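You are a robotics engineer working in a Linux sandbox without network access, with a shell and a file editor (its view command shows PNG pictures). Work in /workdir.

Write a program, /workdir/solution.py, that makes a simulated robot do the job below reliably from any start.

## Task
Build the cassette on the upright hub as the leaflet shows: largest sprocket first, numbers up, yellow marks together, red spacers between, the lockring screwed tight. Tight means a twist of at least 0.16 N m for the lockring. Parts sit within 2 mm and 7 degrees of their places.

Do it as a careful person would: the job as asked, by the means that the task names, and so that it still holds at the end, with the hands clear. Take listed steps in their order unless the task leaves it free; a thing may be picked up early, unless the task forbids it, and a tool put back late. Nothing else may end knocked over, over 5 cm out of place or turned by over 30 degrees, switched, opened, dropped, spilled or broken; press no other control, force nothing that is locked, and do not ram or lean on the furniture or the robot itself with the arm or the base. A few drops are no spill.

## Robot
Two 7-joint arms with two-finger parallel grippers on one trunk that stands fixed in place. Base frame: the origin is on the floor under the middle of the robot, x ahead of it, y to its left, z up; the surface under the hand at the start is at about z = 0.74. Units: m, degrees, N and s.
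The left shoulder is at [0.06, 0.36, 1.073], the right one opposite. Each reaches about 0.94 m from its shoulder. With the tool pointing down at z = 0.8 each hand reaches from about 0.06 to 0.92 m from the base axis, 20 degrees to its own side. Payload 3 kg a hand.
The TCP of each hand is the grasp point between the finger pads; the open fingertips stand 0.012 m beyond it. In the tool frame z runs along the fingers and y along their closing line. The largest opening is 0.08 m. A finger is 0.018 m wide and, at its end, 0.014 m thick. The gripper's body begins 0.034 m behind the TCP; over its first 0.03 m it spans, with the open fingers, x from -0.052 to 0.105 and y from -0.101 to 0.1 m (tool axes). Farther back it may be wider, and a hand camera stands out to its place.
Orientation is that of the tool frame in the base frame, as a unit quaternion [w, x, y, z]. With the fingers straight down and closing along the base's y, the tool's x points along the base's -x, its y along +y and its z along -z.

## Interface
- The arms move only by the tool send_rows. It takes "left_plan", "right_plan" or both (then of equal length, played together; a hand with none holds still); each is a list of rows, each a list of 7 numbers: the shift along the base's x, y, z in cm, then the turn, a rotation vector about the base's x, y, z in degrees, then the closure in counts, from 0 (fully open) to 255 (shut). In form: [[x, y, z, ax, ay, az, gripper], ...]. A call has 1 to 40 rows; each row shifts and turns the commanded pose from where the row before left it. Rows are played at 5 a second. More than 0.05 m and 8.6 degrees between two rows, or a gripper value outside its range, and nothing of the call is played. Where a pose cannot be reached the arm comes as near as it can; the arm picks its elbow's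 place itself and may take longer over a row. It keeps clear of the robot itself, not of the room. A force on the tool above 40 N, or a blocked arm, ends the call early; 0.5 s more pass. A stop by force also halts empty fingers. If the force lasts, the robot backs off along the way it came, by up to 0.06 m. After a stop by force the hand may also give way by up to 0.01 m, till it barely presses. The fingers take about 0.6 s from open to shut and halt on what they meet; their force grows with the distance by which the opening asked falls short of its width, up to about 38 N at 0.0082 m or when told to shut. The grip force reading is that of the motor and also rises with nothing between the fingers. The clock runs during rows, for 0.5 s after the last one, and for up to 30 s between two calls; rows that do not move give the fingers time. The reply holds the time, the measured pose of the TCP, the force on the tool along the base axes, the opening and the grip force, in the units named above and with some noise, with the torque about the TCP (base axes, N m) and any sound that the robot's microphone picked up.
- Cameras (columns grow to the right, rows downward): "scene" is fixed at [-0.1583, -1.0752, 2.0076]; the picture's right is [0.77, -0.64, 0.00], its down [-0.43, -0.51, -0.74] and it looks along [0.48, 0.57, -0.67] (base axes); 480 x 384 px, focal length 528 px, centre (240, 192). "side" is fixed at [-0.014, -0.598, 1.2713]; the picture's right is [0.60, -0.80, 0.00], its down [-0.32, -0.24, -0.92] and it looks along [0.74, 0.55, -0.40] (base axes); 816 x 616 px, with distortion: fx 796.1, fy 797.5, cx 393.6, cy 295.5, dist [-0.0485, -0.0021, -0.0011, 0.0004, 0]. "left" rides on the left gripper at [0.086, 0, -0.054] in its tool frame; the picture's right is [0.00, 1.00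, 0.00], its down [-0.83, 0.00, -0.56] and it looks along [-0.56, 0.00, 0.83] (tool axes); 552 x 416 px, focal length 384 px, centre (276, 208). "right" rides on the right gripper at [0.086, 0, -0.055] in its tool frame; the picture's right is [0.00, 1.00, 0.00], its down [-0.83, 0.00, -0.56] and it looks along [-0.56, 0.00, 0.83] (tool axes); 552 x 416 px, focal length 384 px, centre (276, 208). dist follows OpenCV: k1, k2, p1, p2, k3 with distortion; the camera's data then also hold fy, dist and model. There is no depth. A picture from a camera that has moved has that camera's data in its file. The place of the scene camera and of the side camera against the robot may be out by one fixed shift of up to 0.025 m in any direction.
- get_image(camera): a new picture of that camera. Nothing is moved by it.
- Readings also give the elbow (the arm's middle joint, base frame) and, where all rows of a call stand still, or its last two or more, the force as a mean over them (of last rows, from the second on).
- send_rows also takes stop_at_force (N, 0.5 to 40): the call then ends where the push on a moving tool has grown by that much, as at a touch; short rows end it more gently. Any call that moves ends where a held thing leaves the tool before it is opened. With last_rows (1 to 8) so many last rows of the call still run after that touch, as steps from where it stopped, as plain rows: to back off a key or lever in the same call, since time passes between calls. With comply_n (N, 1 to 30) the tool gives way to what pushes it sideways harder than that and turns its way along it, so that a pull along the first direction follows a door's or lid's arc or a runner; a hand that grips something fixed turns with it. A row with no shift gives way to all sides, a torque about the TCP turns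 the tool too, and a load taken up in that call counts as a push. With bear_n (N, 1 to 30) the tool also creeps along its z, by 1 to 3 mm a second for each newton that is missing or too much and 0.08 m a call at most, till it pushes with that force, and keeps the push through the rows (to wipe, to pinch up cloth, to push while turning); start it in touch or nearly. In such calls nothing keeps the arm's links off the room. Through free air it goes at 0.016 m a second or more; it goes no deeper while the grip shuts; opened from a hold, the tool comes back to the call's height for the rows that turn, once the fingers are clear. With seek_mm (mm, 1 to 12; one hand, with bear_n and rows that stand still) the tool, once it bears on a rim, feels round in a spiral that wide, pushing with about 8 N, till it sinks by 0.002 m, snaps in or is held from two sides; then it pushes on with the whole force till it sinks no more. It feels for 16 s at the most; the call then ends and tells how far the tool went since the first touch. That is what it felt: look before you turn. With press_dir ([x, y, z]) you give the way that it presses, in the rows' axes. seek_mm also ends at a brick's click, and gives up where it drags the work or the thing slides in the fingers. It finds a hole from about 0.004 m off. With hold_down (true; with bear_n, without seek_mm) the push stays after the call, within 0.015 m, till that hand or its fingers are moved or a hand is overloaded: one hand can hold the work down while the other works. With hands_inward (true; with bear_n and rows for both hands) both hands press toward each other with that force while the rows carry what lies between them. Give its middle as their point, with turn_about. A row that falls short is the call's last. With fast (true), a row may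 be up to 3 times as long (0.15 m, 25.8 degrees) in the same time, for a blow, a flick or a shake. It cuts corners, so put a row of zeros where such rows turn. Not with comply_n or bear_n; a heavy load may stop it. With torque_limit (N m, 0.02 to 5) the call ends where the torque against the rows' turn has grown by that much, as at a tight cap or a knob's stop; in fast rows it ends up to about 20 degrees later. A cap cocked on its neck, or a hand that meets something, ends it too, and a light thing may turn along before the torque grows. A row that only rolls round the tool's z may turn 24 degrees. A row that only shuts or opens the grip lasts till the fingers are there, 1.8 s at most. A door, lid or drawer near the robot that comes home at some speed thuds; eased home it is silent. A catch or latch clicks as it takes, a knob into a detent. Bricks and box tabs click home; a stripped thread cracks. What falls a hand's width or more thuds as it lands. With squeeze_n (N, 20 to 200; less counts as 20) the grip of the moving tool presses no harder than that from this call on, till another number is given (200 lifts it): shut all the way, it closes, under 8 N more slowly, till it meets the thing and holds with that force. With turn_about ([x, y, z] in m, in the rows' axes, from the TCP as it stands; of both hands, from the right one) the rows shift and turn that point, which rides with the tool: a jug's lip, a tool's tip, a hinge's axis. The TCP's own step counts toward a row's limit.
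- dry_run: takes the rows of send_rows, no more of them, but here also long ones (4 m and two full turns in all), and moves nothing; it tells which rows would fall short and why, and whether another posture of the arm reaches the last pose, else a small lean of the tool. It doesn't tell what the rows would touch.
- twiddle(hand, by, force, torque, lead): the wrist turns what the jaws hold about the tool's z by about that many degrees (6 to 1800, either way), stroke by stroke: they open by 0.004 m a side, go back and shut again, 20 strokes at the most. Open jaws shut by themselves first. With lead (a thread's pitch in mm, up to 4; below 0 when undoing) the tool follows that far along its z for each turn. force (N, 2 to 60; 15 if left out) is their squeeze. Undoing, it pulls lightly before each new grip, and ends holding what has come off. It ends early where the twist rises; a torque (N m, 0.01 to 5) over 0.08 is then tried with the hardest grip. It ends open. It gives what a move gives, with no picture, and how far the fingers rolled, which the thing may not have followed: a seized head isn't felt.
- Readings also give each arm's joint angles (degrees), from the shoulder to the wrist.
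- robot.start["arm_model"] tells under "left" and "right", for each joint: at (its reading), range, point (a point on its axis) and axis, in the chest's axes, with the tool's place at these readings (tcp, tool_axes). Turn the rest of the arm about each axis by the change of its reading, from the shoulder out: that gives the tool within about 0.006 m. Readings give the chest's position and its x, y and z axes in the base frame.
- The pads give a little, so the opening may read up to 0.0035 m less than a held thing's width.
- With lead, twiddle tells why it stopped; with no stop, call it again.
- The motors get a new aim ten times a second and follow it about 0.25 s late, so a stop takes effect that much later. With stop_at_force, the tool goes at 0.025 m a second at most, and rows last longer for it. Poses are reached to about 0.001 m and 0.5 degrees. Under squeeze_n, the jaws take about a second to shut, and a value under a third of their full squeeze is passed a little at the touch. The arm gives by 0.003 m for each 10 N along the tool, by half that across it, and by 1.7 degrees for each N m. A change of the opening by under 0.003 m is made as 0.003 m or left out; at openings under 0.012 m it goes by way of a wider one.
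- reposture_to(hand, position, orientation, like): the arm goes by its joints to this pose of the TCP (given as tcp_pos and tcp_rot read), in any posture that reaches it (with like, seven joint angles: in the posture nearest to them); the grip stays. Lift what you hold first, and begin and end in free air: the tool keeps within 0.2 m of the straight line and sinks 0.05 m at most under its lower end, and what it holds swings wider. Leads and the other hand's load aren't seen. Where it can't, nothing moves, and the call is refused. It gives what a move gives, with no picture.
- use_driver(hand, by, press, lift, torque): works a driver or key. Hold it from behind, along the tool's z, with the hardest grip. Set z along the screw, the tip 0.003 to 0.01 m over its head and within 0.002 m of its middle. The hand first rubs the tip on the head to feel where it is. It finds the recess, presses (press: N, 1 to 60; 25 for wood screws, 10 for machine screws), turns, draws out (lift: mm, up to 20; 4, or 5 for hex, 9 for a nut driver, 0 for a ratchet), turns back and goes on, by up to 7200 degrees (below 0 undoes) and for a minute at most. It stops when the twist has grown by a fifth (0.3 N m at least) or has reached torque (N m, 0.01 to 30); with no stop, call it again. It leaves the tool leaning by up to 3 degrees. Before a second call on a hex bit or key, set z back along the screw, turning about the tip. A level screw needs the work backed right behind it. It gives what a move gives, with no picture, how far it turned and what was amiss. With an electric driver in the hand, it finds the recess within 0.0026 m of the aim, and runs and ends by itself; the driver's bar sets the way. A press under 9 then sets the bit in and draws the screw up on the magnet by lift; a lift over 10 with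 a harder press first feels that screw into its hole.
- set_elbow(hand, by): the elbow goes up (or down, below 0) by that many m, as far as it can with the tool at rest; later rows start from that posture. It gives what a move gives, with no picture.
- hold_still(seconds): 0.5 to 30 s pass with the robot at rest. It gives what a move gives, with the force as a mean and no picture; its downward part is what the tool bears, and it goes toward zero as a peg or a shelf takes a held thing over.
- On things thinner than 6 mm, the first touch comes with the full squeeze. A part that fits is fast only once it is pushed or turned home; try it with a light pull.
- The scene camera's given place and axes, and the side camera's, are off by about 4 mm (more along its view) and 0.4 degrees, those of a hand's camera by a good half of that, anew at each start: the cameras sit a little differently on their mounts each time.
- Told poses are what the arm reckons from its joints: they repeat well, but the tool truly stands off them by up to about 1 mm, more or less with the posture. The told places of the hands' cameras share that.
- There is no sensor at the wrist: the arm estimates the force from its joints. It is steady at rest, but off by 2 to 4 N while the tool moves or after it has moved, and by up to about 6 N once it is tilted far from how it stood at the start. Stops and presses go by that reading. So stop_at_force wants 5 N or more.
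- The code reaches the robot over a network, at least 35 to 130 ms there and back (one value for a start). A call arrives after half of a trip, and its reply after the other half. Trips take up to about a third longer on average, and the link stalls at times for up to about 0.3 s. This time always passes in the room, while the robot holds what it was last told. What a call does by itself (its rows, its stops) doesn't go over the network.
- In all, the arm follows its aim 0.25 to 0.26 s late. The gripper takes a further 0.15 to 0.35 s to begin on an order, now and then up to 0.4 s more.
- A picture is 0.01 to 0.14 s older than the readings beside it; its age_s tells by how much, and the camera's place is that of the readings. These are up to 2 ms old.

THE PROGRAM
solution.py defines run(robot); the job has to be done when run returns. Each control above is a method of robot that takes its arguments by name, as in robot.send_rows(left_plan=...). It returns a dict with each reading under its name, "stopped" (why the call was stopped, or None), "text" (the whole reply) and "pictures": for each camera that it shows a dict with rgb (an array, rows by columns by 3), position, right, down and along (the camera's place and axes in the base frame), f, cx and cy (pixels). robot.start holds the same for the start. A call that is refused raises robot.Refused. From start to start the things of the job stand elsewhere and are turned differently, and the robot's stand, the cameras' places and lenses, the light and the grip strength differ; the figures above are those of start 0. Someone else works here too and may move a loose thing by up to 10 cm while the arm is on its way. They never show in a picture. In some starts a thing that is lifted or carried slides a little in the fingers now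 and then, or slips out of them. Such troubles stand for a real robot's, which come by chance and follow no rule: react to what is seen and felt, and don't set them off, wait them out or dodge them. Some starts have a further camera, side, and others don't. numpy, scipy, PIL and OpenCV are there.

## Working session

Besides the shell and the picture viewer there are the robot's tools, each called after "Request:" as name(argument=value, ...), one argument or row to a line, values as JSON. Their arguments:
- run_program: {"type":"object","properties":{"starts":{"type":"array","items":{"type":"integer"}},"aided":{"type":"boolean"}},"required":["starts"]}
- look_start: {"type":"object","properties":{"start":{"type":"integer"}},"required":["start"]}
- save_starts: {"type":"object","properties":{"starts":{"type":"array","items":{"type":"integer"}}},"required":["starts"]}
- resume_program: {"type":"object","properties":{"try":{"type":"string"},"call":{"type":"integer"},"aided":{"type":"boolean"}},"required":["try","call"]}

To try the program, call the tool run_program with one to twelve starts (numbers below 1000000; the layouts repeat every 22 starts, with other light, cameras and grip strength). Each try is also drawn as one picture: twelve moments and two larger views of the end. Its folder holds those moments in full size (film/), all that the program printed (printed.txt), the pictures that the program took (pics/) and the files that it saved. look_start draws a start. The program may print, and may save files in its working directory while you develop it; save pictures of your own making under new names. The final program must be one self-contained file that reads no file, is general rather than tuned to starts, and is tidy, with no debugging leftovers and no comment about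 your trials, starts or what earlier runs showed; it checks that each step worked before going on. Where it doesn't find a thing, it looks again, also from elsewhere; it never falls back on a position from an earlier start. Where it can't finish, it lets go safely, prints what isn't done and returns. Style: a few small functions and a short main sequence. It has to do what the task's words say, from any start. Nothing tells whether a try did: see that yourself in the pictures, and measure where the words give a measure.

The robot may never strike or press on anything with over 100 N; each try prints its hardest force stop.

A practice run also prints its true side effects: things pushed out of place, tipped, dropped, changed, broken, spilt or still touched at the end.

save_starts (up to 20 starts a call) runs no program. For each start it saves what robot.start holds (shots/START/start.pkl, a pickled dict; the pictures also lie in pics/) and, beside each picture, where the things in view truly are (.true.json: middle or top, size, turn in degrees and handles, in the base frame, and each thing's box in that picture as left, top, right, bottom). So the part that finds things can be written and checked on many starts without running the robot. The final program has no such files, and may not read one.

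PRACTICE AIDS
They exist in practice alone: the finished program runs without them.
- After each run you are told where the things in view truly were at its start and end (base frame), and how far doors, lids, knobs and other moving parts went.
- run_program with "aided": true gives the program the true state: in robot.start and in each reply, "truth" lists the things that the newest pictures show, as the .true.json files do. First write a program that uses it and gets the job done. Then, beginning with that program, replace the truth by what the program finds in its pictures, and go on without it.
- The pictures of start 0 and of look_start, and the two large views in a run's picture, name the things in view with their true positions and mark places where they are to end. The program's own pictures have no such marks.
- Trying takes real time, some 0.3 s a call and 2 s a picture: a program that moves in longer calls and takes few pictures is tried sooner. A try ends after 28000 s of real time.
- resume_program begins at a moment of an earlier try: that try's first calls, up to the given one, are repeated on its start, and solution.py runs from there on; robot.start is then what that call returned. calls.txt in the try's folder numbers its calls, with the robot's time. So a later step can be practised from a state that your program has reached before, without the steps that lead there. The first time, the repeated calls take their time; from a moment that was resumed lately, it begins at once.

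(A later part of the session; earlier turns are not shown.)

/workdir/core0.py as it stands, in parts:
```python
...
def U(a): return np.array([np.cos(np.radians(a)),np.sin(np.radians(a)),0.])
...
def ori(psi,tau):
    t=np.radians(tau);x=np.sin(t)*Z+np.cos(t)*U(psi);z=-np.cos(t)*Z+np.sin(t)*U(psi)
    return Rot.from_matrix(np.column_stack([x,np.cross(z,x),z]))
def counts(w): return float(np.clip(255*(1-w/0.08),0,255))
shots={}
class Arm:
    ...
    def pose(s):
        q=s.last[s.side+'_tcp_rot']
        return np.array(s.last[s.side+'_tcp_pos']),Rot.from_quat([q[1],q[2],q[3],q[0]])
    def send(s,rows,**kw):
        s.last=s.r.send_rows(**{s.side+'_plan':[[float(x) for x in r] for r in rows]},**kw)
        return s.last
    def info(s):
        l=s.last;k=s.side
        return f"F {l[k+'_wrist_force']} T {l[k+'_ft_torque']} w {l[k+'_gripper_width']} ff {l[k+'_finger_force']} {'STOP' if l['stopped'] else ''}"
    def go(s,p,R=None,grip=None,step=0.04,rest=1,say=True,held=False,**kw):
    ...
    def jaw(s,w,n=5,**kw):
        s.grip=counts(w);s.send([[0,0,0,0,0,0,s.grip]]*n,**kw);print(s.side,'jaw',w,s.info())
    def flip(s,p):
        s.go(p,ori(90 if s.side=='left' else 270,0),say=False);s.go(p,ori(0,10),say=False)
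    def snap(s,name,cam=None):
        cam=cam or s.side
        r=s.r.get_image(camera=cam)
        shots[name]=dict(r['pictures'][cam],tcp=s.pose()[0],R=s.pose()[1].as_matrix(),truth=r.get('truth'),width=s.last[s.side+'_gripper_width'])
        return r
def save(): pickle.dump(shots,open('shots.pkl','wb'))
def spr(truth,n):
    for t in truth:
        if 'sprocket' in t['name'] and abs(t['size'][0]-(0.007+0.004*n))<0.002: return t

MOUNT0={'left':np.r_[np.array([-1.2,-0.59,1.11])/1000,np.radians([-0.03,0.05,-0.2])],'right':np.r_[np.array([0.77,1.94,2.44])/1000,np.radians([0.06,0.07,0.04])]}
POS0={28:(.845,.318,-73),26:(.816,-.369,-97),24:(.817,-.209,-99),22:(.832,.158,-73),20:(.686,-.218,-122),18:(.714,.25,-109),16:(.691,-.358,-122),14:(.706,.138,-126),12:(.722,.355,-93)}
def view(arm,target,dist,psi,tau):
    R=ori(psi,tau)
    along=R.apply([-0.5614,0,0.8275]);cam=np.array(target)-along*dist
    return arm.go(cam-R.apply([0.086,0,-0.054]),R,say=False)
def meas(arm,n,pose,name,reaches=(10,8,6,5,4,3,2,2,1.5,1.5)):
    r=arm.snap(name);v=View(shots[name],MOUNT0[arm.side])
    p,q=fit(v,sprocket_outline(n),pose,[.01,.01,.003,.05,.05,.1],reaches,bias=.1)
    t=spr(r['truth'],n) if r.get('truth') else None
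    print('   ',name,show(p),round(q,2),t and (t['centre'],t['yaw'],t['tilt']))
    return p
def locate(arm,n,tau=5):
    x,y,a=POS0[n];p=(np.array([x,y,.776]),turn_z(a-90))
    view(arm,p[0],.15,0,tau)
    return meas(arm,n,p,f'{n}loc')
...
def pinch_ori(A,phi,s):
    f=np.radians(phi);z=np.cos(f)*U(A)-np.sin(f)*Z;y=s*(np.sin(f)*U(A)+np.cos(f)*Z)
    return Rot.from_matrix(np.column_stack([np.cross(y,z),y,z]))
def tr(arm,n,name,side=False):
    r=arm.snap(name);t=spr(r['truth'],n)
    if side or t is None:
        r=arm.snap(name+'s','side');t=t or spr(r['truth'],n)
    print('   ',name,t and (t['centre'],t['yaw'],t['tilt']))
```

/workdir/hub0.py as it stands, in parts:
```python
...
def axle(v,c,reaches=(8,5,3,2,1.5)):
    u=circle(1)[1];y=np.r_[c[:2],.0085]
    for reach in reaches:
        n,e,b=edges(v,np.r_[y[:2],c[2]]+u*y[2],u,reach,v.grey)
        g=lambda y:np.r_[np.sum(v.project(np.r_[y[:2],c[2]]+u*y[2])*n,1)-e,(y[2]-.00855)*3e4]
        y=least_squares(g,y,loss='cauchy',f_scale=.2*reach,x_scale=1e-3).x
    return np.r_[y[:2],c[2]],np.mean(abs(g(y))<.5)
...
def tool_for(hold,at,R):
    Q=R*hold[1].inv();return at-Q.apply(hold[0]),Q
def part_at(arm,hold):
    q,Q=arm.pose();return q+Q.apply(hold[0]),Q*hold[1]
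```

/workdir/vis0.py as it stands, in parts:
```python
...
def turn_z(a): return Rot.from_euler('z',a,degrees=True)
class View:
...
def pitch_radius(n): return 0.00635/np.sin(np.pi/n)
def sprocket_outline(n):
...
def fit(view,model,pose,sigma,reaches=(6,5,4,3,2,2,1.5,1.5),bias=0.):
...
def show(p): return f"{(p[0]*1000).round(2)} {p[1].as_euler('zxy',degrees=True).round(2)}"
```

```bash
cd /workdir; cat > e7.py <<'E'
def rows_to(poses,start):
    rows=[];q,Q=start
    for p,R in poses:
        w=(R*Q.inv()).as_rotvec(degrees=True);rows.append([*map(float,(p-q)*100),*map(float,w),0]);q,Q=p,R
    return rows
def run(robot):
    L,Rr=Arm(robot,'left'),Arm(robot,'right')
    L.flip([0.6,0.3,1.0]);Rr.flip([0.6,-0.3,1.0])
    first=True
    for arm,sg,ns in((L,1,(28,22)),(Rr,-1,(26,24,20))):
      for s in (sg,):
        for n in ns:
          x,y,a=POS0[n];d=a-90+180;d=(d+180)%360-180
          for hy in(-.065,.085):
            out=''
            for Ah in range(-15,106,15):
                A=-sg*Ah;Ap=A+d;c=np.array([x,y,.8]);r=pitch_radius(n)
                P=[(c-U(Ap)*r+Z*.1,pinch_ori(Ap,80,s)),(c-U(Ap)*r,pinch_ori(Ap,72,s)),(c-U(Ap)*r,pinch_ori(Ap,58,s)),(c-U(Ap)*r+Z*.15,pinch_ori(Ap,58,s)),
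                   (np.array([.767,hy,.96])-U(A)*r,pinch_ori(A,0,s)),(np.array([.767,hy,.88])-U(A)*r,pinch_ori(A,0,s))]
                t=robot.dry_run(**{arm.side+'_plan':rows_to(P,arm.pose())})
                if first:print(t);first=False
                print(arm.side,s,n,hy,Ah,t['text'][:230].replace('\n',' '))
E
cat core0.py vis0.py hub0.py e7.py > solution.py
```

```text
(no output)
```

Request:
run_program(
  starts=[0],
  aided=true,
)

```text
start 0: the program ran to its end; ended at 18 s after 94 calls; force stops 0; side effects: none; picture: runs/012_start0/film.png
truly, at the start (base frame, m): cassette sprocket middle [0.845, 0.318, 0.775], turned -73.0 degrees; cassette sprocket middle [0.832, 0.158, 0.775], turned -73.0 degrees; cassette sprocket middle [0.722, 0.355, 0.775], turned -93.0 degrees; cassette sprocket middle [0.714, 0.25, 0.775], turned -109.0 degrees; cassette sprocket middle [0.706, 0.138, 0.775], turned -126.0 degrees; spacer ring middle [0.624, 0.357, 0.775], turned -94.0 degrees; spacer ring middle [0.618, 0.282, 0.775], turned -94.0 degrees; spacer ring middle [0.613, 0.208, 0.775], turned -94.0 degrees; spacer ring middle [0.607, 0.133, 0.775], turned -94.0 degrees; cassette sprocket middle [0.817, -0.209, 0.775], turned -99.0 degrees; cassette sprocket middle [0.816, -0.369, 0.775], turned -97.0 degrees; cassette sprocket middle [0.686, -0.218, 0.775], turned -122.0 degrees; cassette sprocket middle [0.691, -0.358, 0.775], turned -122.0 degrees; spacer ring middle [0.595, -0.175, 0.775], turned -90.0 degrees; spacer ring middle [0.594, -0.25, 0.775], turned -90.0 degrees; spacer ring middle [0.593, -0.325, 0.775], turned -90.0 degrees
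truly, at the end (base frame, m): cassette sprocket middle [0.845, 0.318, 0.775], turned -73.0 degrees; cassette sprocket middle [0.832, 0.158, 0.775], turned -73.0 degrees; cassette sprocket middle [0.722, 0.355, 0.775], turned -93.0 degrees; cassette sprocket middle [0.714, 0.25, 0.775], turned -109.0 degrees; cassette sprocket middle [0.706, 0.138, 0.775], turned -126.0 degrees; spacer ring middle [0.624, 0.357, 0.775], turned -94.0 degrees; spacer ring middle [0.618, 0.282, 0.775], turned -94.0 degrees; spacer ring middle [0.613, 0.208, 0.775], turned -94.0 degrees; spacer ring middle [0.607, 0.133, 0.775], turned -94.0 degrees; cassette sprocket middle [0.817, -0.209, 0.775], turned -99.0 degrees; cassette sprocket middle [0.816, -0.369, 0.775], turned -97.0 degrees; cassette sprocket middle [0.686, -0.218, 0.775], turned -122.0 degrees; cassette sprocket middle [0.691, -0.358, 0.775], turned -122.0 degrees; spacer ring middle [0.595, -0.175, 0.775], turned -90.0 degrees; spacer ring middle [0.594, -0.25, 0.775], turned -90.0 degrees; spacer ring middle [0.593, -0.325, 0.775], turned -90.0 degrees
0 degrees; another posture of the arm reaches the last pose)
right -1 24 0.085 60 right hand would fall short: row 5, 6 (row 5: joint 2 at its end (1 is at the shoulder); short by 0.02 m and 4.0 degrees; another posture of the arm reaches the last pose)
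right -1 24 0.085 75 every row is in reach
right -1 24 0.085 90 every row is in reach
right -1 24 0.085 105 right hand would fall short: row 6 (row 6: the arm is stretched; short by 0.068 m and 0.0 degrees; no clear posture reaches the last pose from here; it does with the tool turned by [-21.0, -6.0, -21.0] degrees about the base axes)
right -1 20 -0.065 -15 every row is in reach
right -1 20 -0.065 0 every row is in reach
right -1 20 -0.065 15 every row is in reach
right -1 20 -0.065 30 right hand would fall short: row 5, 6 (row 5: joint 5 at its end (1 is at the shoulder); short by 0.052 m and 21.0 degrees; another posture of the arm reaches the last pose)
right -1 20 -0.065 45 right hand would fall short: row 5, 6 (row 5: joint 5, 7 at its end (1 is at the shoulder); short by 0.02 m and 9.0 degrees; another posture of the arm reaches the last pose)
right -1 20 -0.065 60 right hand would fall short: row 6 (row 6: joint 2, 6 at its end (1 is at the shoulder); short by 0.019 m and 1.0 degrees; another posture of the arm reaches the last pose)
right -1 20 -0.065 75 every row is in reach
right -1 20 -0.065 90 every row is in reach
right -1 20 -0.065 105 every row is in reach
right -1 20 0.085 -15 every row is in reach
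right -1 20 0.085 0 every row is in reach
right -1 20 0.085 15 every row is in reach
right -1 20 0.085 30 right hand would fall short: row 5, 6 (row 5: joint 5 at its end (1 is at the shoulder); short by 0.072 m and 17.0 degrees; another posture of the arm reaches the last pose)
right -1 20 0.085 45 right hand would fall short: row 5, 6 (row 5: joint 5, 7 at its end (1 is at the shoulder); short by 0.062 m and 14.0 degrees; another posture of the arm reaches the last pose)
right -1 20 0.085 60 right hand would fall short: row 6 (row 6: joint 2, 6 at its end (1 is at the shoulder); short by 0.01 m and 0.0 degrees; another posture of the arm reaches the last pose)
right -1 20 0.085 75 every row is in reach
right -1 20 0.085 90 every row is in reach
right -1 20 0.085 105 right hand would fall short: row 6 (row 6: the arm is stretched; short by 0.068 m and 0.0 degrees; no clear posture reaches the last pose from here; it does with the tool turned by [-21.0, -6.0, -21.0] degrees about the base axes)
```

```bash
cd /workdir; head -1 runs/012_start0/printed.txt | cut -c1-1500; tail -n +2 runs/012_start0/printed.txt | cut -c1-200
```

```text
{'stopped': None, 'text': 'every row is in reach', 'every row is in reach': '', 'truth': [{'name': 'cassette sprocket', 'centre': [0.845, 0.318, 0.775], 'size': [0.119, 0.117, 0.002], 'yaw': -73.0, 'tilt': 0, 'foot_top_z': [0.774, 0.776]}, {'name': 'cassette sprocket', 'centre': [0.832, 0.158, 0.775], 'size': [0.095, 0.093, 0.002], 'yaw': -73.0, 'tilt': 0, 'foot_top_z': [0.774, 0.776]}, {'name': 'cassette sprocket', 'centre': [0.722, 0.355, 0.775], 'size': [0.055, 0.054, 0.002], 'yaw': -93.0, 'tilt': 0, 'foot_top_z': [0.774, 0.776]}, {'name': 'cassette sprocket', 'centre': [0.714, 0.25, 0.775], 'size': [0.079, 0.078, 0.002], 'yaw': -109.0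, 'tilt': 0, 'foot_top_z': [0.774, 0.776]}, {'name': 'cassette sprocket', 'centre': [0.706, 0.138, 0.775], 'size': [0.063, 0.062, 0.002], 'yaw': -126.0, 'tilt': 0, 'foot_top_z': [0.774, 0.776]}, {'name': 'spacer ring', 'centre': [0.624, 0.357, 0.775], 'size': [0.041, 0.041, 0.003], 'yaw': -94.0, 'tilt': 0, 'foot_top_z': [0.774, 0.777]}, {'name': 'spacer ring', 'centre': [0.618, 0.282, 0.775], 'size': [0.041, 0.041, 0.003], 'yaw': -94.0, 'tilt': 0, 'foot_top_z': [0.774, 0.777]}, {'name': 'spacer ring', 'centre': [0.613, 0.208, 0.775], 'size': [0.041, 0.041, 0.003], 'yaw': -94.0, 'tilt': 0, 'foot_top_z': [0.774, 0.777]}, {'name': 'spacer ring', 'centre': [0.607, 0.133, 0.775], 'size': [0.041, 0.041, 0.003], 'yaw': -94.0, 'tilt': 0, 'foot_top_z': [0.774, 0.777]}, {'name': 'cassette sprocket', 'centre': [0.817, -0.209, 0.775], 'size': [0.103, 0.1
left 1 28 -0.065 -15 every row is in reach
left 1 28 -0.065 0 every row is in reach
left 1 28 -0.065 15 every row is in reach
left 1 28 -0.065 30 left hand would fall short: row 5, 6 (row 5: joint 5, 7 at its end (1 is at the shoulder); short by 0.106 m and 18.0 degrees; another posture of the arm reaches the last pose)
left 1 28 -0.065 45 left hand would fall short: row 5, 6 (row 5: joint 5, 7 at its end (1 is at the shoulder); short by 0.056 m and 10.0 degrees; another posture of the arm reaches the last pose)
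left 1 28 -0.065 60 left hand would fall short: row 5, 6 (row 5: joint 2, 7 at its end (1 is at the shoulder); short by 0.024 m and 4.0 degrees; another posture of the arm reaches the last pose)
left 1 28 -0.065 75 every row is in reach
left 1 28 -0.065 90 every row is in reach
left 1 28 -0.065 105 left hand would fall short: row 6 (row 6: the arm is stretched; short by 0.04 m and 0.0 degrees; no clear posture reaches the last pose from here; it does with the tool turned by 
left 1 28 0.085 -15 every row is in reach
left 1 28 0.085 0 every row is in reach
left 1 28 0.085 15 left hand would fall short: row 5, 6 (row 5: joint 5 at its end (1 is at the shoulder); short by 0.066 m and 17.0 degrees; another posture of the arm reaches the last pose)
left 1 28 0.085 30 left hand would fall short: row 5, 6 (row 5: joint 5, 7 at its end (1 is at the shoulder); short by 0.053 m and 15.0 degrees; another posture of the arm reaches the last pose)
left 1 28 0.085 45 every row is in reach
left 1 28 0.085 60 left hand would fall short: row 6 (row 6: joint 5, 7 at its end (1 is at the shoulder); short by 0.051 m and 1.0 degrees; another posture of the arm reaches the last pose)
left 1 28 0.085 75 every row is in reach
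left 1 28 0.085 90 every row is in reach
left 1 28 0.085 105 every row is in reach
left 1 22 -0.065 -15 every row is in reach
left 1 22 -0.065 0 every row is in reach
left 1 22 -0.065 15 every row is in reach
left 1 22 -0.065 30 left hand would fall short: row 5, 6 (row 5: joint 5 at its end (1 is at the shoulder); short by 0.064 m and 18.0 degrees; another posture of the arm reaches the last pose)
left 1 22 -0.065 45 left hand would fall short: row 5, 6 (row 5: joint 5, 7 at its end (1 is at the shoulder); short by 0.036 m and 11.0 degrees; another posture of the arm reaches the last pose)
left 1 22 -0.065 60 left hand would fall short: row 5, 6 (row 5: joint 2 at its end (1 is at the shoulder); short by 0.016 m and 4.0 degrees; another posture of the arm reaches the last pose)
left 1 22 -0.065 75 every row is in reach
left 1 22 -0.065 90 every row is in reach
left 1 22 -0.065 105 left hand would fall short: row 6 (row 6: joint 2 at its end (1 is at the shoulder); short by 0.039 m and 0.0 degrees; no clear posture reaches the last pose from here; it does wi
left 1 22 0.085 -15 every row is in reach
left 1 22 0.085 0 every row is in reach
left 1 22 0.085 15 left hand would fall short: row 5 (row 5: joint 5 at its end (1 is at the shoulder); short by 0.015 m and 12.0 degrees; another posture of the arm reaches the last pose)
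left 1 22 0.085 30 left hand would fall short: row 5, 6 (row 5: joint 5, 7 at its end (1 is at the shoulder); short by 0.022 m and 16.0 degrees; another posture of the arm reaches the last pose)
left 1 22 0.085 45 every row is in reach
left 1 22 0.085 60 left hand would fall short: row 6 (row 6: joint 5, 7 at its end (1 is at the shoulder); short by 0.051 m and 1.0 degrees; another posture of the arm reaches the last pose)
left 1 22 0.085 75 every row is in reach
left 1 22 0.085 90 every row is in reach
left 1 22 0.085 105 every row is in reach
right -1 26 -0.065 -15 every row is in reach
right -1 26 -0.065 0 every row is in reach
right -1 26 -0.065 15 right hand would fall short: row 5, 6 (row 5: joint 2, 5 at its end (1 is at the shoulder); short by 0.091 m and 19.0 degrees; another posture of the arm reaches the last pose)
right -1 26 -0.065 30 right hand would fall short: row 5, 6 (row 5: joint 5, 7 at its end (1 is at the shoulder); short by 0.065 m and 13.0 degrees; another posture of the arm reaches the last pose)
right -1 26 -0.065 45 every row is in reach
right -1 26 -0.065 60 right hand would fall short: row 6 (row 6: joint 5, 7 at its end (1 is at the shoulder); short by 0.052 m and 1.0 degrees; another posture of the arm reaches the last pose)
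right -1 26 -0.065 75 every row is in reach
right -1 26 -0.065 90 every row is in reach
right -1 26 -0.065 105 every row is in reach
right -1 26 0.085 -15 every row is in reach
right -1 26 0.085 0 every row is in reach
right -1 26 0.085 15 right hand would fall short: row 5, 6 (row 5: joint 2, 5 at its end (1 is at the shoulder); short by 0.089 m and 13.0 degrees; another posture of the arm reaches the last pose)
right -1 26 0.085 30 right hand would fall short: row 5, 6 (row 5: joint 5, 7 at its end (1 is at the shoulder); short by 0.123 m and 17.0 degrees; another posture of the arm reaches the last pose)
right -1 26 0.085 45 right hand would fall short: row 5, 6 (row 5: joint 6 at its end (1 is at the shoulder); short by 0.081 m and 10.0 degrees; another posture of the arm reaches the last pose)
right -1 26 0.085 60 right hand would fall short: row 5, 6 (row 5: joint 5, 7 at its end (1 is at the shoulder); short by 0.01 m and 2.0 degrees; another posture of the arm reaches the last pose)
right -1 26 0.085 75 right hand would fall short: row 6 (row 6: joint 2, 7 at its end (1 is at the shoulder); short by 0.021 m and 1.0 degrees; another posture of the arm reaches the last pose)
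right -1 26 0.085 90 every row is in reach
right -1 26 0.085 105 right hand would fall short: row 6 (row 6: joint 2 at its end (1 is at the shoulder); short by 0.068 m and 0.0 degrees; no clear posture reaches the last pose from here; it does 
right -1 24 -0.065 -15 every row is in reach
right -1 24 -0.065 0 every row is in reach
right -1 24 -0.065 15 right hand would fall short: row 5, 6 (row 5: joint 5 at its end (1 is at the shoulder); short by 0.036 m and 14.0 degrees; another posture of the arm reaches the last pose)
right -1 24 -0.065 30 right hand would fall short: row 5, 6 (row 5: joint 5, 7 at its end (1 is at the shoulder); short by 0.035 m and 14.0 degrees; another posture of the arm reaches the last pose)
right -1 24 -0.065 45 every row is in reach
right -1 24 -0.065 60 right hand would fall short: row 6 (row 6: joint 5, 7 at its end (1 is at the shoulder); short by 0.052 m and 1.0 degrees; another posture of the arm reaches the last pose)
right -1 24 -0.065 75 every row is in reach
right -1 24 -0.065 90 every row is in reach
right -1 24 -0.065 105 every row is in reach
right -1 24 0.085 -15 every row is in reach
right -1 24 0.085 0 every row is in reach
right -1 24 0.085 15 every row is in reach
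right -1 24 0.085 30 right hand would fall short: row 5, 6 (row 5: joint 5, 7 at its end (1 is at the shoulder); short by 0.084 m and 17.0 degrees; another posture of the arm reaches the last pose)
right -1 24 0.085 45 right hand would fall short: row 5, 6 (row 5: joint 5, 7 at its end (1 is at the shoulder); short by 0.046 m and 9.0 degrees; another posture of the arm reaches the last pose)
right -1 24 0.085 60 right hand would fall short: row 5, 6 (row 5: joint 2 at its end (1 is at the shoulder); short by 0.02 m and 4.0 degrees; another posture of the arm reaches the last pose)
right -1 24 0.085 75 every row is in reach
right -1 24 0.085 90 every row is in reach
right -1 24 0.085 105 right hand would fall short: row 6 (row 6: the arm is stretched; short by 0.068 m and 0.0 degrees; no clear posture reaches the last pose from here; it does with the tool turned 
right -1 20 -0.065 -15 every row is in reach
right -1 20 -0.065 0 every row is in reach
right -1 20 -0.065 15 every row is in reach
right -1 20 -0.065 30 right hand would fall short: row 5, 6 (row 5: joint 5 at its end (1 is at the shoulder); short by 0.052 m and 21.0 degrees; another posture of the arm reaches the last pose)
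right -1 20 -0.065 45 right hand would fall short: row 5, 6 (row 5: joint 5, 7 at its end (1 is at the shoulder); short by 0.02 m and 9.0 degrees; another posture of the arm reaches the last pose)
right -1 20 -0.065 60 right hand would fall short: row 6 (row 6: joint 2, 6 at its end (1 is at the shoulder); short by 0.019 m and 1.0 degrees; another posture of the arm reaches the last pose)
right -1 20 -0.065 75 every row is in reach
right -1 20 -0.065 90 every row is in reach
right -1 20 -0.065 105 every row is in reach
right -1 20 0.085 -15 every row is in reach
right -1 20 0.085 0 every row is in reach
right -1 20 0.085 15 every row is in reach
right -1 20 0.085 30 right hand would fall short: row 5, 6 (row 5: joint 5 at its end (1 is at the shoulder); short by 0.072 m and 17.0 degrees; another posture of the arm reaches the last pose)
right -1 20 0.085 45 right hand would fall short: row 5, 6 (row 5: joint 5, 7 at its end (1 is at the shoulder); short by 0.062 m and 14.0 degrees; another posture of the arm reaches the last pose)
right -1 20 0.085 60 right hand would fall short: row 6 (row 6: joint 2, 6 at its end (1 is at the shoulder); short by 0.01 m and 0.0 degrees; another posture of the arm reaches the last pose)
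right -1 20 0.085 75 every row is in reach
right -1 20 0.085 90 every row is in reach
right -1 20 0.085 105 right hand would fall short: row 6 (row 6: the arm is stretched; short by 0.068 m and 0.0 degrees; no clear posture reaches the last pose from here; it does with the tool turned 
```

```bash
cd /workdir; cat > pin0.py <<'E'
def lean(arm,n,A,cam):
    print('=== lean',n,A)
    p=locate(arm,n,5);c=np.r_[p[0][:2],.774];Rr=pitch_radius(n)+.0024
    R=pinch_ori(A,72,cam);y=R.apply([0,cam,0]);z=R.apply([0,0,1]);w=.055
    q=c-U(A)*Rr+y*w/2-z*.001
    arm.go(arm.cmd[0]+Z*.05,say=False)
    arm.go(q-U(A)*.004+Z*.05,R,grip=counts(w),say=False);arm.go(q-U(A)*.004,step=.01)
    for k,(f,u) in enumerate([(.001,0),(.003,.006),(.008,.010),(.012,.012)]):
        arm.go(q+U(A)*f+Z*u,step=.002,held=True,say=False)
    tr(arm,n,f'{n}l')
    arm.go(q+U(A)*.004+Z*.02,step=.004,say=False)
    arm.go(q+U(A)*.03+Z*.09+R.apply([0,0,0]),pinch_ori(A,80,cam),step=.01,say=False)
    r=arm.snap(f'{n}lean');v=View(shots[f'{n}lean'],MOUNT0[arm.side]);t=spr(r['truth'],n);print(t)
    g=(np.array(t['centre'])+Z*.001,Rot.from_rotvec(U(A+90)*np.radians(t['tilt']))*turn_z(t['yaw']-90))
    p,ql=fit(v,sprocket_outline(n),g,[.01,.01,.005,.1,.1,.1],(10,8,6,5,4,3,2,2,1.5,1.5),bias=.1);print('lean',show(p),ql)
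    return p
def pinch(arm,n,p,cam,phi,s0):
    nz=p[1].apply(Z);th=np.degrees(np.arccos(nz[2]));A=np.degrees(np.arctan2(nz[1],nz[0]));Rr=pitch_radius(n)+.0024
    up=-np.cos(np.radians(th))*U(A)+np.sin(np.radians(th))*Z
    rim=p[0]-nz*.002+up*Rr;foot=p[0]-nz*.002-up*Rr;print('th',th,'A',A,'rim',rim,'foot',foot)
    def pose(th,phi):
        al=np.radians(phi-th);w=s0*np.tan(al)+.002/np.cos(al)
        t=np.radians(th);rim=foot+2*Rr*(-np.cos(t)*U(A)+np.sin(t)*Z)
        R=pinch_ori(A,phi,cam);y=R.apply([0,cam,0]);z=R.apply([0,0,1])
        return rim+y*w/2+z*(s0-.012),R,w
    q,R,w=pose(th,phi);z=R.apply([0,0,1]);print('w',w,'corner',q[2]+.034*np.sin(np.radians(phi))-.101*np.cos(np.radians(phi)))
    arm.go(q-z*.04,R,grip=counts(w+.008),say=False);arm.go(q-z*.02,rest=2);arm.go(q,step=.004);tr(arm,n,f'{n}pa')
    arm.jaw(0,n=8,squeeze_n=20);tr(arm,n,f'{n}pb')
    for k,t in enumerate(np.linspace(th,phi,5)[1:]):
        q,R,w=pose(t,phi);arm.go(q,R,step=.003,held=True);tr(arm,n,f'{n}p{"cdef"[k]}')
    arm.go(q+Z*.03,step=.01,squeeze_n=200);tr(arm,n,f'{n}pg')
    t=spr(arm.r.get_image(camera=arm.side)['truth'],n);q,Q=arm.pose();print('in hand',Q.inv().apply(t['centre']-q)*1000,'depth',(Rr+.012-Q.inv().apply(t['centre']-q)[2])*1000)
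E
cat > e8.py <<'E'
def run(robot):
    L,Rr=Arm(robot,'left'),Arm(robot,'right')
    L.flip([0.6,0.3,1.0]);Rr.flip([0.6,-0.3,1.0])
    for phi in (45,52,58):
        Rr.go([.72,-.53,.81],pinch_ori(0,phi,-1),grip=255,say=False)
        Rr.go([.72,-.53,.74],step=.003,stop_at_force=6);q=Rr.pose()[0]
        print(phi,q,'corner',q[2]+.034*np.sin(np.radians(phi))-.101*np.cos(np.radians(phi)))
    Rr.go([.72,-.53,.81],pinch_ori(0,90,-1),say=False);Rr.go([.72,-.53,.74],step=.003,stop_at_force=6);print(Rr.pose()[0])
    Rr.go([.7,-.4,.95],grip=0)
    pinch(L,28,lean(L,28,17,1),1,64,.014)
    pinch(Rr,24,lean(Rr,24,-9,-1),-1,62,.014)
    save()
E
cat core0.py vis0.py hub0.py pin0.py e8.py > solution.py
```

```text
(no output)
```

Request:
run_program(
  starts=[0],
  aided=true,
)

```text
start 0: the program ran to its end; ended at 111 s after 73 calls; force stops 0; side effects: cog is still touched; cog is still touched; picture: runs/013_start0/film.png
truly, at the start (base frame, m): cassette sprocket middle [0.845, 0.318, 0.775], turned -73.0 degrees; cassette sprocket middle [0.832, 0.158, 0.775], turned -73.0 degrees; cassette sprocket middle [0.722, 0.355, 0.775], turned -93.0 degrees; cassette sprocket middle [0.714, 0.25, 0.775], turned -109.0 degrees; cassette sprocket middle [0.706, 0.138, 0.775], turned -126.0 degrees; spacer ring middle [0.624, 0.357, 0.775], turned -94.0 degrees; spacer ring middle [0.618, 0.282, 0.775], turned -94.0 degrees; spacer ring middle [0.613, 0.208, 0.775], turned -94.0 degrees; spacer ring middle [0.607, 0.133, 0.775], turned -94.0 degrees; cassette sprocket middle [0.817, -0.209, 0.775], turned -99.0 degrees; cassette sprocket middle [0.816, -0.369, 0.775], turned -97.0 degrees; cassette sprocket middle [0.686, -0.218, 0.775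], turned -122.0 degrees; cassette sprocket middle [0.691, -0.358, 0.775], turned -122.0 degrees; spacer ring middle [0.595, -0.175, 0.775], turned -90.0 degrees; spacer ring middle [0.594, -0.25, 0.775], turned -90.0 degrees; spacer ring middle [0.593, -0.325, 0.775], turned -90.0 degrees
truly, at the end (base frame, m): cassette sprocket middle [0.879, 0.33, 0.834], turned -72.0 degrees; cassette sprocket middle [0.832, 0.158, 0.775], turned -73.0 degrees; cassette sprocket middle [0.722, 0.355, 0.775], turned -93.0 degrees; cassette sprocket middle [0.714, 0.25, 0.775], turned -109.0 degrees; cassette sprocket middle [0.706, 0.138, 0.775], turned -126.0 degrees; spacer ring middle [0.624, 0.357, 0.775], turned -94.0 degrees; spacer ring middle [0.618, 0.282, 0.775], turned -94.0 degrees; spacer ring middle [0.613, 0.208, 0.775], turned -94.0 degrees; spacer ring middle [0.607, 0.133, 0.775], turned -94.0 degrees; cassette sprocket middle [0.845, -0.215, 0.826], turned -98.0 degrees; cassette sprocket middle [0.816, -0.369, 0.775], turned -97.0 degrees; cassette sprocket middle [0.686, -0.218, 0.775], turned -122.0 degrees; cassette sprocket middle [0.691, -0.358, 0.775], turned -122.0 degrees; spacer ring middle [0.595, -0.175, 0.775], turned -90.0 degrees; spacer ring middle [0.594, -0.25, 0.775], turned -90.0 degrees; spacer ring middle [0.593, -0.325, 0.775], turned -90.0 degrees
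[0.87, 0.327, 0.799], -72.0, 55)
left go [0.8556 0.3215 0.8551] err [0.1 0.  0.2] [0.19 0.19 0.29] F [-3.3, -2.2, -0.4] T [-0.23, -0.21, 0.12] w 0.0015 ff 19.1 
    28pf ([0.879, 0.33, 0.804], -72.0, 64)
left go [0.8556 0.3215 0.8851] err [0.2 0.4 0.1] [-0.09 -0.1  -0.12] F [0.9, -0.4, 0.1] T [-0.17, 0.09, 0.09] w 0.0011 ff 38.2 
    28pg ([0.879, 0.33, 0.834], -72.0, 64)
in hand [ 0.558402   -0.42387562 56.78730947] depth 14.32710764849844
=== lean 24 -9
    24loc [ 816.92 -208.46  775.79] [171.28  -0.07   0.19] 1.0 ([0.817, -0.209, 0.775], -99.0, 0)
right go [ 0.7881 -0.2039  0.7834] err [-0.1 -0.  -0.3] [ 0.09 -0.46 -0.1 ] F [0.4, -0.4, 0.3] T [0.2, 0.08, -0.02] w 0.0547 ff 0.0 
    24l ([0.824, -0.21, 0.774], -97.0, 27)
{'name': 'cassette sprocket', 'centre': [0.824, -0.21, 0.774], 'size': [0.103, 0.101, 0.002], 'yaw': -97.0, 'tilt': 27, 'foot_top_z': [0.75, 0.798]}
lean [ 823.55 -209.45  774.8 ] [173.62   3.92  26.6 ] 1.0
th 26.864673446491356 A -8.710255644967832 rim [ 0.77764225 -0.20241284  0.7960861 ] foot [ 0.86767145 -0.21620573  0.74994935]
w 0.012297866544460547 corner 0.7798105472576746
right go [ 0.7747 -0.202   0.8149] err [ 0.1 -0.3 -1.2] [ 0.06  0.1  -0.22] F [1.2, -1.9, 0.4] T [0.32, 0.01, 0.1] w 0.0198 ff 0.0 
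right go [ 0.7839 -0.2034  0.7972] err [0.1 0.3 0.3] [0.22 0.17 0.15] F [1.1, -2.3, 0.2] T [0.3, -0.15, 0.04] w 0.0198 ff 0.0 
    24pa ([0.824, -0.21, 0.774], -97.0, 27)
right jaw 0 F [1.7, -2.6, 2.6] T [0.25, -0.3, 0.02] w 0.0091 ff 21.1 
    24pb ([0.824, -0.21, 0.775], -97.0, 29)
right go [ 0.7906 -0.2044  0.8098] err [0.4 0.2 2.7] [-0.15 -0.89  0.33] F [2.8, -2.3, 3.0] T [0.27, -0.27, 0.04] w 0.0065 ff 25.1 
    24pc ([0.828, -0.211, 0.781], -97.0, 37)
right go [ 0.7994 -0.2057  0.8212] err [0.2 0.  1.9] [ 0.01 -0.57  0.45] F [1.1, -1.9, 3.5] T [0.27, -0.25, 0.1] w 0.0046 ff 16.8 
    24pd ([0.833, -0.212, 0.787], -97.0, 46)
right go [ 0.81   -0.2074  0.8309] err [0.  0.2 1.5] [-0.22 -0.47  0.39] F [1.7, -1.5, 1.5] T [0.15, -0.37, 0.03] w 0.0027 ff 16.9 
    24pe ([0.838, -0.213, 0.792], -98.0, 54)
right go [ 0.8221 -0.2092  0.8388] err [-0.6  0.6 -0. ] [-0.17 -0.14  0.31] F [0.0, -1.7, -0.9] T [0.05, -0.12, -0.06] w 0.0015 ff 18.2 
    24pf ([0.844, -0.214, 0.795], -98.0, 62)
right go [ 0.8221 -0.2092  0.8688] err [ 0.3 -0.7  0.4] [-0.   -0.25 -0.07] F [0.8, -1.5, -0.9] T [0.24, -0.09, -0.02] w 0.0011 ff 37.9 
    24pg ([0.845, -0.215, 0.826], -98.0, 62)
in hand [ 1.61705046  0.08424396 48.99375522] depth 14.055484382605018
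```

```bash
cd /workdir; cut -c1-200 runs/013_start0/printed.txt
```

```text
  !! 001, 1.0]] stopped in row 13 (right hand): the force on the tool changed by as much as was asked; the commanded pose now lies on the row's line, as far along as the tool got
right go [ 0.72 -0.53  0.74] err [-0.9  0.9 41. ] [-0.11  0.39  0.04] F [0.5, -3.7, 0.5] T [0.22, -0.07, 0.11] w 0.0 ff 28.3 STOP
45 [ 0.7191 -0.5291  0.781 ] corner 0.7336238456605013
  !! 001, 1.0]] stopped in row 16 (right hand): the force on the tool changed by as much as was asked; the commanded pose now lies on the row's line, as far along as the tool got
right go [ 0.72 -0.53  0.74] err [-0.6  0.2 30.1] [-0.05 -0.05 -0.1 ] F [1.4, -2.5, 0.3] T [0.17, 0.01, 0.04] w 0.0 ff 28.6 STOP
52 [ 0.7194 -0.5298  0.7701] corner 0.734710556614737
  !! 001, 1.0]] stopped in row 20 (right hand): the force on the tool changed by as much as was asked; the commanded pose now lies on the row's line, as far along as the tool got
right go [ 0.72 -0.53  0.74] err [-0.5 -0.2 19.6] [ 0.12  0.23 -0.13] F [2.1, -1.4, -0.2] T [0.2, 0.04, 0.04] w 0.0 ff 28.0 STOP
58 [ 0.7195 -0.5302  0.7596] corner 0.7349117895817648
  !! 0]] stopped in row 23 (right hand): the force on the tool changed by as much as was asked; the commanded pose now lies on the row's line, as far along as the tool got
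right go [ 0.72 -0.53  0.74] err [ 0.3 -0.9 12.3] [-0.   -0.16  0.4 ] F [0.3, -0.6, 0.1] T [0.07, 0.03, 0.15] w 0.0 ff 28.0 STOP
[ 0.7203 -0.5309  0.7523]
right go [ 0.7  -0.4   0.95] err [ 0.   0.8 -0.1] [0. 0. 0.] F [0.7, -0.5, -0.2] T [0.23, 0.12, 0.0] w 0.0798 ff 0.1 
=== lean 28 17
    28loc [845.24 317.67 776.44] [-163.01   -0.11    0.01] 1.0 ([0.845, 0.318, 0.775], -73.0, 0)
left go [0.8096 0.3068 0.7834] err [-0.1  0.4 -0. ] [0.09 0.07 0.07] F [-0.4, -0.1, 2.6] T [-0.2, 0.17, 0.12] w 0.0551 ff 0.1 
    28l ([0.85, 0.32, 0.774], -73.0, 23)
{'name': 'cassette sprocket', 'centre': [0.851, 0.32, 0.774], 'size': [0.119, 0.117, 0.002], 'yaw': -73.0, 'tilt': 23, 'foot_top_z': [0.75, 0.798]}
lean [852.11 320.34 774.86] [-164.17   -6.97   21.7 ] 0.9882352941176471
th 22.73887587291727 A 18.30533093852277 rim [0.79961459 0.30296878 0.79586025] foot [0.9031364  0.33721603 0.75016104]
w 0.01494307412257704 corner 0.7836214845552502
left go [0.7985 0.3026 0.8153] err [ 0.1 -0.4  0.1] [-0.26  0.06 -0.24] F [-0.4, -1.4, 0.6] T [-0.24, 0.05, -0.02] w 0.0232 ff 0.0 
left go [0.8068 0.3054 0.7973] err [ 0.2 -0.3  0.1] [-0.16  0.13  0.38] F [0.2, -0.8, 0.0] T [-0.31, 0.04, 0.11] w 0.0232 ff 0.0 
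    28pa ([0.851, 0.32, 0.774], -73.0, 23)
left jaw 0 F [-1.1, -2.1, 3.6] T [-0.08, -0.47, -0.03] w 0.0125 ff 17.6 
    28pb ([0.852, 0.321, 0.775], -73.0, 24)
left go [0.8145 0.3079 0.8152] err [-0.1 -0.2  1.4] [ 0.55 -0.59  0.01] F [0.5, -1.3, 1.5] T [0.06, -0.24, 0.02] w 0.0087 ff 17.5 
    28pc ([0.856, 0.322, 0.784], -73.0, 34)
left go [0.8255 0.3115 0.8312] err [ 0.1 -0.3  1. ] [ 0.14 -0.5   0.26] F [0.9, -0.4, 2.9] T [-0.31, -0.3, -0.07] w 0.0057 ff 17.9 
    28pd ([0.862, 0.324, 0.792], -72.0, 44)
left go [0.8394 0.3161 0.8446] err [0.7 0.3 1.2] [ 0.16 -0.14 -0.07] F [0.6, 0.5, 0.8] T [-0.45, -0.32, -0.05] w 0.003 ff 17.2 
    28pe ([0.87, 0.327, 0.799], -72.0, 55)
left go [0.8556 0.3215 0.8551] err [0.1 0.  0.2] [0.19 0.19 0.29] F [-3.3, -2.2, -0.4] T [-0.23, -0.21, 0.12] w 0.0015 ff 19.1 
    28pf ([0.879, 0.33, 0.804], -72.0, 64)
left go [0.8556 0.3215 0.8851] err [0.2 0.4 0.1] [-0.09 -0.1  -0.12] F [0.9, -0.4, 0.1] T [-0.17, 0.09, 0.09] w 0.0011 ff 38.2 
    28pg ([0.879, 0.33, 0.834], -72.0, 64)
in hand [ 0.558402   -0.42387562 56.78730947] depth 14.32710764849844
=== lean 24 -9
    24loc [ 816.92 -208.46  775.79] [171.28  -0.07   0.19] 1.0 ([0.817, -0.209, 0.775], -99.0, 0)
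right go [ 0.7881 -0.2039  0.7834] err [-0.1 -0.  -0.3] [ 0.09 -0.46 -0.1 ] F [0.4, -0.4, 0.3] T [0.2, 0.08, -0.02] w 0.0547 ff 0.0 
    24l ([0.824, -0.21, 0.774], -97.0, 27)
{'name': 'cassette sprocket', 'centre': [0.824, -0.21, 0.774], 'size': [0.103, 0.101, 0.002], 'yaw': -97.0, 'tilt': 27, 'foot_top_z': [0.75, 0.798]}
lean [ 823.55 -209.45  774.8 ] [173.62   3.92  26.6 ] 1.0
th 26.864673446491356 A -8.710255644967832 rim [ 0.77764225 -0.20241284  0.7960861 ] foot [ 0.86767145 -0.21620573  0.74994935]
w 0.012297866544460547 corner 0.7798105472576746
right go [ 0.7747 -0.202   0.8149] err [ 0.1 -0.3 -1.2] [ 0.06  0.1  -0.22] F [1.2, -1.9, 0.4] T [0.32, 0.01, 0.1] w 0.0198 ff 0.0 
right go [ 0.7839 -0.2034  0.7972] err [0.1 0.3 0.3] [0.22 0.17 0.15] F [1.1, -2.3, 0.2] T [0.3, -0.15, 0.04] w 0.0198 ff 0.0 
    24pa ([0.824, -0.21, 0.774], -97.0, 27)
right jaw 0 F [1.7, -2.6, 2.6] T [0.25, -0.3, 0.02] w 0.0091 ff 21.1 
    24pb ([0.824, -0.21, 0.775], -97.0, 29)
right go [ 0.7906 -0.2044  0.8098] err [0.4 0.2 2.7] [-0.15 -0.89  0.33] F [2.8, -2.3, 3.0] T [0.27, -0.27, 0.04] w 0.0065 ff 25.1 
    24pc ([0.828, -0.211, 0.781], -97.0, 37)
right go [ 0.7994 -0.2057  0.8212] err [0.2 0.  1.9] [ 0.01 -0.57  0.45] F [1.1, -1.9, 3.5] T [0.27, -0.25, 0.1] w 0.0046 ff 16.8 
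    24pd ([0.833, -0.212, 0.787], -97.0, 46)
right go [ 0.81   -0.2074  0.8309] err [0.  0.2 1.5] [-0.22 -0.47  0.39] F [1.7, -1.5, 1.5] T [0.15, -0.37, 0.03] w 0.0027 ff 16.9 
    24pe ([0.838, -0.213, 0.792], -98.0, 54)
right go [ 0.8221 -0.2092  0.8388] err [-0.6  0.6 -0. ] [-0.17 -0.14  0.31] F [0.0, -1.7, -0.9] T [0.05, -0.12, -0.06] w 0.0015 ff 18.2 
    24pf ([0.844, -0.214, 0.795], -98.0, 62)
right go [ 0.8221 -0.2092  0.8688] err [ 0.3 -0.7  0.4] [-0.   -0.25 -0.07] F [0.8, -1.5, -0.9] T [0.24, -0.09, -0.02] w 0.0011 ff 37.9 
    24pg ([0.845, -0.215, 0.826], -98.0, 62)
in hand [ 1.61705046  0.08424396 48.99375522] depth 14.055484382605018
```

```bash
cd /workdir; cat >> pin0.py <<'E'
    return (Q.inv().apply(t['centre']-q+Q.apply([0,cam*.001,0])),Rot.from_matrix(np.column_stack([[0,0,1],[cam,0,0],[0,cam,0]]))*turn_z(t['yaw']-90-A))
def observe(obs,arm,n,hold,name,hub):
    p=meas(obs,n,part_at(arm,hold),name,(8,6,5,4,3,2,1.5,1.5));q,Q=arm.pose()
    c,ql=axle(View(shots[name],MOUNT0[obs.side]),hub);print('    axle',(c*1000).round(2),round(ql,2),'rel',((p[0]-c)*1000).round(2))
    return (Q.inv().apply(p[0]-q),Q.inv()*p[1]),c
def seek(arm,n=4,mm=3):
    t=arm.last['clock']
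    arm.send([[0,0,0,0,0,0,255]]*5,bear_n=n,seek_mm=mm,press_dir=[0,0,-1]);l=arm.last
    print('seek',round(l['clock']-t,1),l.get(f'the {arm.side} tool went since the first touch'),l['stopped'],arm.info());arm.cmd=arm.pose()
E
cat > e8.py <<'E'
def run(robot):
    L,Rr=Arm(robot,'left'),Arm(robot,'right')
    L.flip([0.6,0.3,1.0]);Rr.flip([0.6,-0.3,1.0])
    hub=np.array([.7684,-.0142,.9023]);n=28
    hold=pinch(L,28,lean(L,28,22,1),1,62,.014)
    L.go(L.cmd[0]+Z*.1,say=False)
    L.go(*tool_for(hold,hub+[0,0,.06],turn_z(180)));print(L.last['left_joint angles'])
    L.go(*tool_for(hold,hub+[0,0,.008],turn_z(180)));print(L.last['left_joint angles'])
    R=ori(-60,-5);Rr.go([.7,-.2,1.05],R)
    view(Rr,hub,.2,-60,-5);print(Rr.pose()[0],Rr.last['right_joint angles'])
    L.snap('side0','side')
    hold,c=observe(Rr,L,n,hold,'o0',hub)
    L.go(*tool_for(hold,c+[0,0,.003],turn_z(180)),step=.005)
    hold,c=observe(Rr,L,n,hold,'o1',hub)
    seek(L);L.snap('side1','side')
    hold,c=observe(Rr,L,n,hold,'o2',hub)
    save()
E
cat core0.py vis0.py hub0.py pin0.py e8.py > solution.py
```

```text
(no output)
```

Request:
run_program(
  starts=[0],
  aided=true,
)

```text
start 0: the program ran to its end; ended at 71 s after 46 calls; force stops 0; side effects: cog is still touched; picture: runs/014_start0/film.png
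truly, at the start (base frame, m): cassette sprocket middle [0.845, 0.318, 0.775], turned -73.0 degrees; cassette sprocket middle [0.832, 0.158, 0.775], turned -73.0 degrees; cassette sprocket middle [0.722, 0.355, 0.775], turned -93.0 degrees; cassette sprocket middle [0.714, 0.25, 0.775], turned -109.0 degrees; cassette sprocket middle [0.706, 0.138, 0.775], turned -126.0 degrees; spacer ring middle [0.624, 0.357, 0.775], turned -94.0 degrees; spacer ring middle [0.618, 0.282, 0.775], turned -94.0 degrees; spacer ring middle [0.613, 0.208, 0.775], turned -94.0 degrees; spacer ring middle [0.607, 0.133, 0.775], turned -94.0 degrees; cassette sprocket middle [0.817, -0.209, 0.775], turned -99.0 degrees; cassette sprocket middle [0.816, -0.369, 0.775], turned -97.0 degrees; cassette sprocket middle [0.686, -0.218, 0.775], turned -122.0 degrees; cassette sprocket middle [0.691, -0.358, 0.775], turned -122.0 degrees; spacer ring middle [0.595, -0.175, 0.775], turned -90.0 degrees; spacer ring middle [0.594, -0.25, 0.775], turned -90.0 degrees; spacer ring middle [0.593, -0.325, 0.775], turned -90.0 degrees
truly, at the end (base frame, m): cassette sprocket middle [0.764, -0.016, 0.9], turned -117.0 degrees; cassette sprocket middle [0.832, 0.158, 0.775], turned -73.0 degrees; cassette sprocket middle [0.722, 0.355, 0.775], turned -93.0 degrees; cassette sprocket middle [0.714, 0.25, 0.775], turned -109.0 degrees; cassette sprocket middle [0.706, 0.138, 0.775], turned -126.0 degrees; spacer ring middle [0.624, 0.357, 0.775], turned -94.0 degrees; spacer ring middle [0.618, 0.282, 0.775], turned -94.0 degrees; spacer ring middle [0.613, 0.208, 0.775], turned -94.0 degrees; spacer ring middle [0.607, 0.133, 0.775], turned -94.0 degrees; cassette sprocket middle [0.817, -0.209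, 0.775], turned -99.0 degrees; cassette sprocket middle [0.816, -0.369, 0.775], turned -97.0 degrees; cassette sprocket middle [0.686, -0.218, 0.775], turned -122.0 degrees; cassette sprocket middle [0.691, -0.358, 0.775], turned -122.0 degrees; spacer ring middle [0.595, -0.175, 0.775], turned -90.0 degrees; spacer ring middle [0.594, -0.25, 0.775], turned -90.0 degrees; spacer ring middle [0.593, -0.325, 0.775], turned -90.0 degrees
 0.12] w 0.022 ff 0.1 
    28pa ([0.851, 0.327, 0.773], -71.0, 22)
left jaw 0 F [-1.0, -1.5, 3.5] T [0.21, -0.16, -0.07] w 0.0118 ff 17.2 
    28pb ([0.851, 0.328, 0.774], -71.0, 23)
left go [0.8339 0.2907 0.8141] err [ 0.1 -0.5  1.1] [ 0.41 -0.03 -0.34] F [0.5, -3.3, 1.7] T [0.38, 0.0, -0.02] w 0.0084 ff 18.8 
    28pc ([0.853, 0.332, 0.783], -68.0, 33)
left go [0.8387 0.3006 0.8297] err [0.5 0.  1.1] [ 0.26 -0.19 -0.05] F [-0.1, -2.0, 1.5] T [0.14, -0.08, -0.08] w 0.0053 ff 17.5 
    28pd ([0.856, 0.338, 0.791], -64.0, 43)
left go [0.8448 0.313  0.8431] err [0.4 0.7 1. ] [ 0.15 -0.14 -0.16] F [-0.5, -1.5, 2.2] T [0.14, -0.12, 0.02] w 0.003 ff 18.0 
    28pe ([0.859, 0.345, 0.798], -59.0, 53)
left go [0.852  0.3275 0.8537] err [0.2 0.2 0.3] [-0.04  0.13 -0.1 ] F [-0.6, -3.9, 1.3] T [0.21, -0.02, 0.0] w 0.0015 ff 16.6 
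    28pf ([0.863, 0.352, 0.803], -53.0, 62)
left go [0.852  0.3275 0.8837] err [-0.5 -0.2 -0.4] [-0.04  0.13 -0.1 ] F [-0.1, 0.6, 0.8] T [-0.21, -0.07, -0.14] w 0.0011 ff 38.0 
    28pg ([0.862, 0.352, 0.832], -53.0, 62)
in hand [ 1.43778944 -0.33075358 57.87791775] depth 13.236499362340497
left go [ 0.7174 -0.0416  0.9616] err [ 0.2 -0.1 -0.3] [-0.28 -0.3  -0.2 ] F [0.1, 2.5, 1.1] T [-0.56, 0.16, -0.23] w 0.0011 ff 37.8 
[93.0, 87.9, -78.5, 90.5, -21.6, 31.6, 22.9]
left go [ 0.7174 -0.0416  0.9096] err [ 0.9  0.6 -0.4] [-0.05  0.22 -0.09] F [-1.3, 2.9, 2.3] T [-0.57, 0.28, -0.11] w 0.0011 ff 38.3 
[89.8, 86.6, -72.0, 86.7, -31.2, 35.3, 31.6]
right go [ 0.7  -0.2   1.05] err [-0.1 -0.1 -0.5] [-0.09 -0.18 -0.16] F [0.3, 0.0, 1.1] T [0.13, 0.05, -0.16] w 0.0802 ff 0.0 
[ 0.7852 -0.0455  1.0116] [20.7, 61.8, 4.6, 30.3, 0.8, 88.4, -97.1]
    o0 [768.98 -12.93 909.3 ] [-174.38   -0.16    0.64] 0.73 ([0.769, -0.014, 0.908], -110.0, 1)
    axle [767.8  -14.37 902.3 ] 0.98 rel [1.18 1.44 7.  ]
left go [ 0.7146 -0.0373  0.9046] err [-0.1  0.1  0.4] [-0.07 -0.16  0.22] F [-0.6, 0.2, 1.5] T [-0.49, 0.18, 0.05] w 0.0011 ff 38.5 
    o1 [767.56 -14.04 906.2 ] [-179.77   -0.08   -0.15] 0.73 ([0.768, -0.015, 0.905], -115.0, 0)
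    axle [767.71 -14.37 902.3 ] 0.98 rel [-0.15  0.33  3.9 ]
seek 9.2 [-0.0041, 0.0003, -0.0045] stopped in row 5 (left hand): it sank and bears again, or is held from two sides; the commanded pose is now the measured one F [-0.8, 2.6, 2.8] T [-0.58, 0.13, 0.0] w 0.0011 ff 38.0 STOP
    o2 [763.94 -15.7  901.26] [178.71   1.64  -4.21] 0.76 ([0.764, -0.016, 0.9], -117.0, 5)
    axle [767.66 -14.32 902.3 ] 0.98 rel [-3.72 -1.38 -1.04]
```

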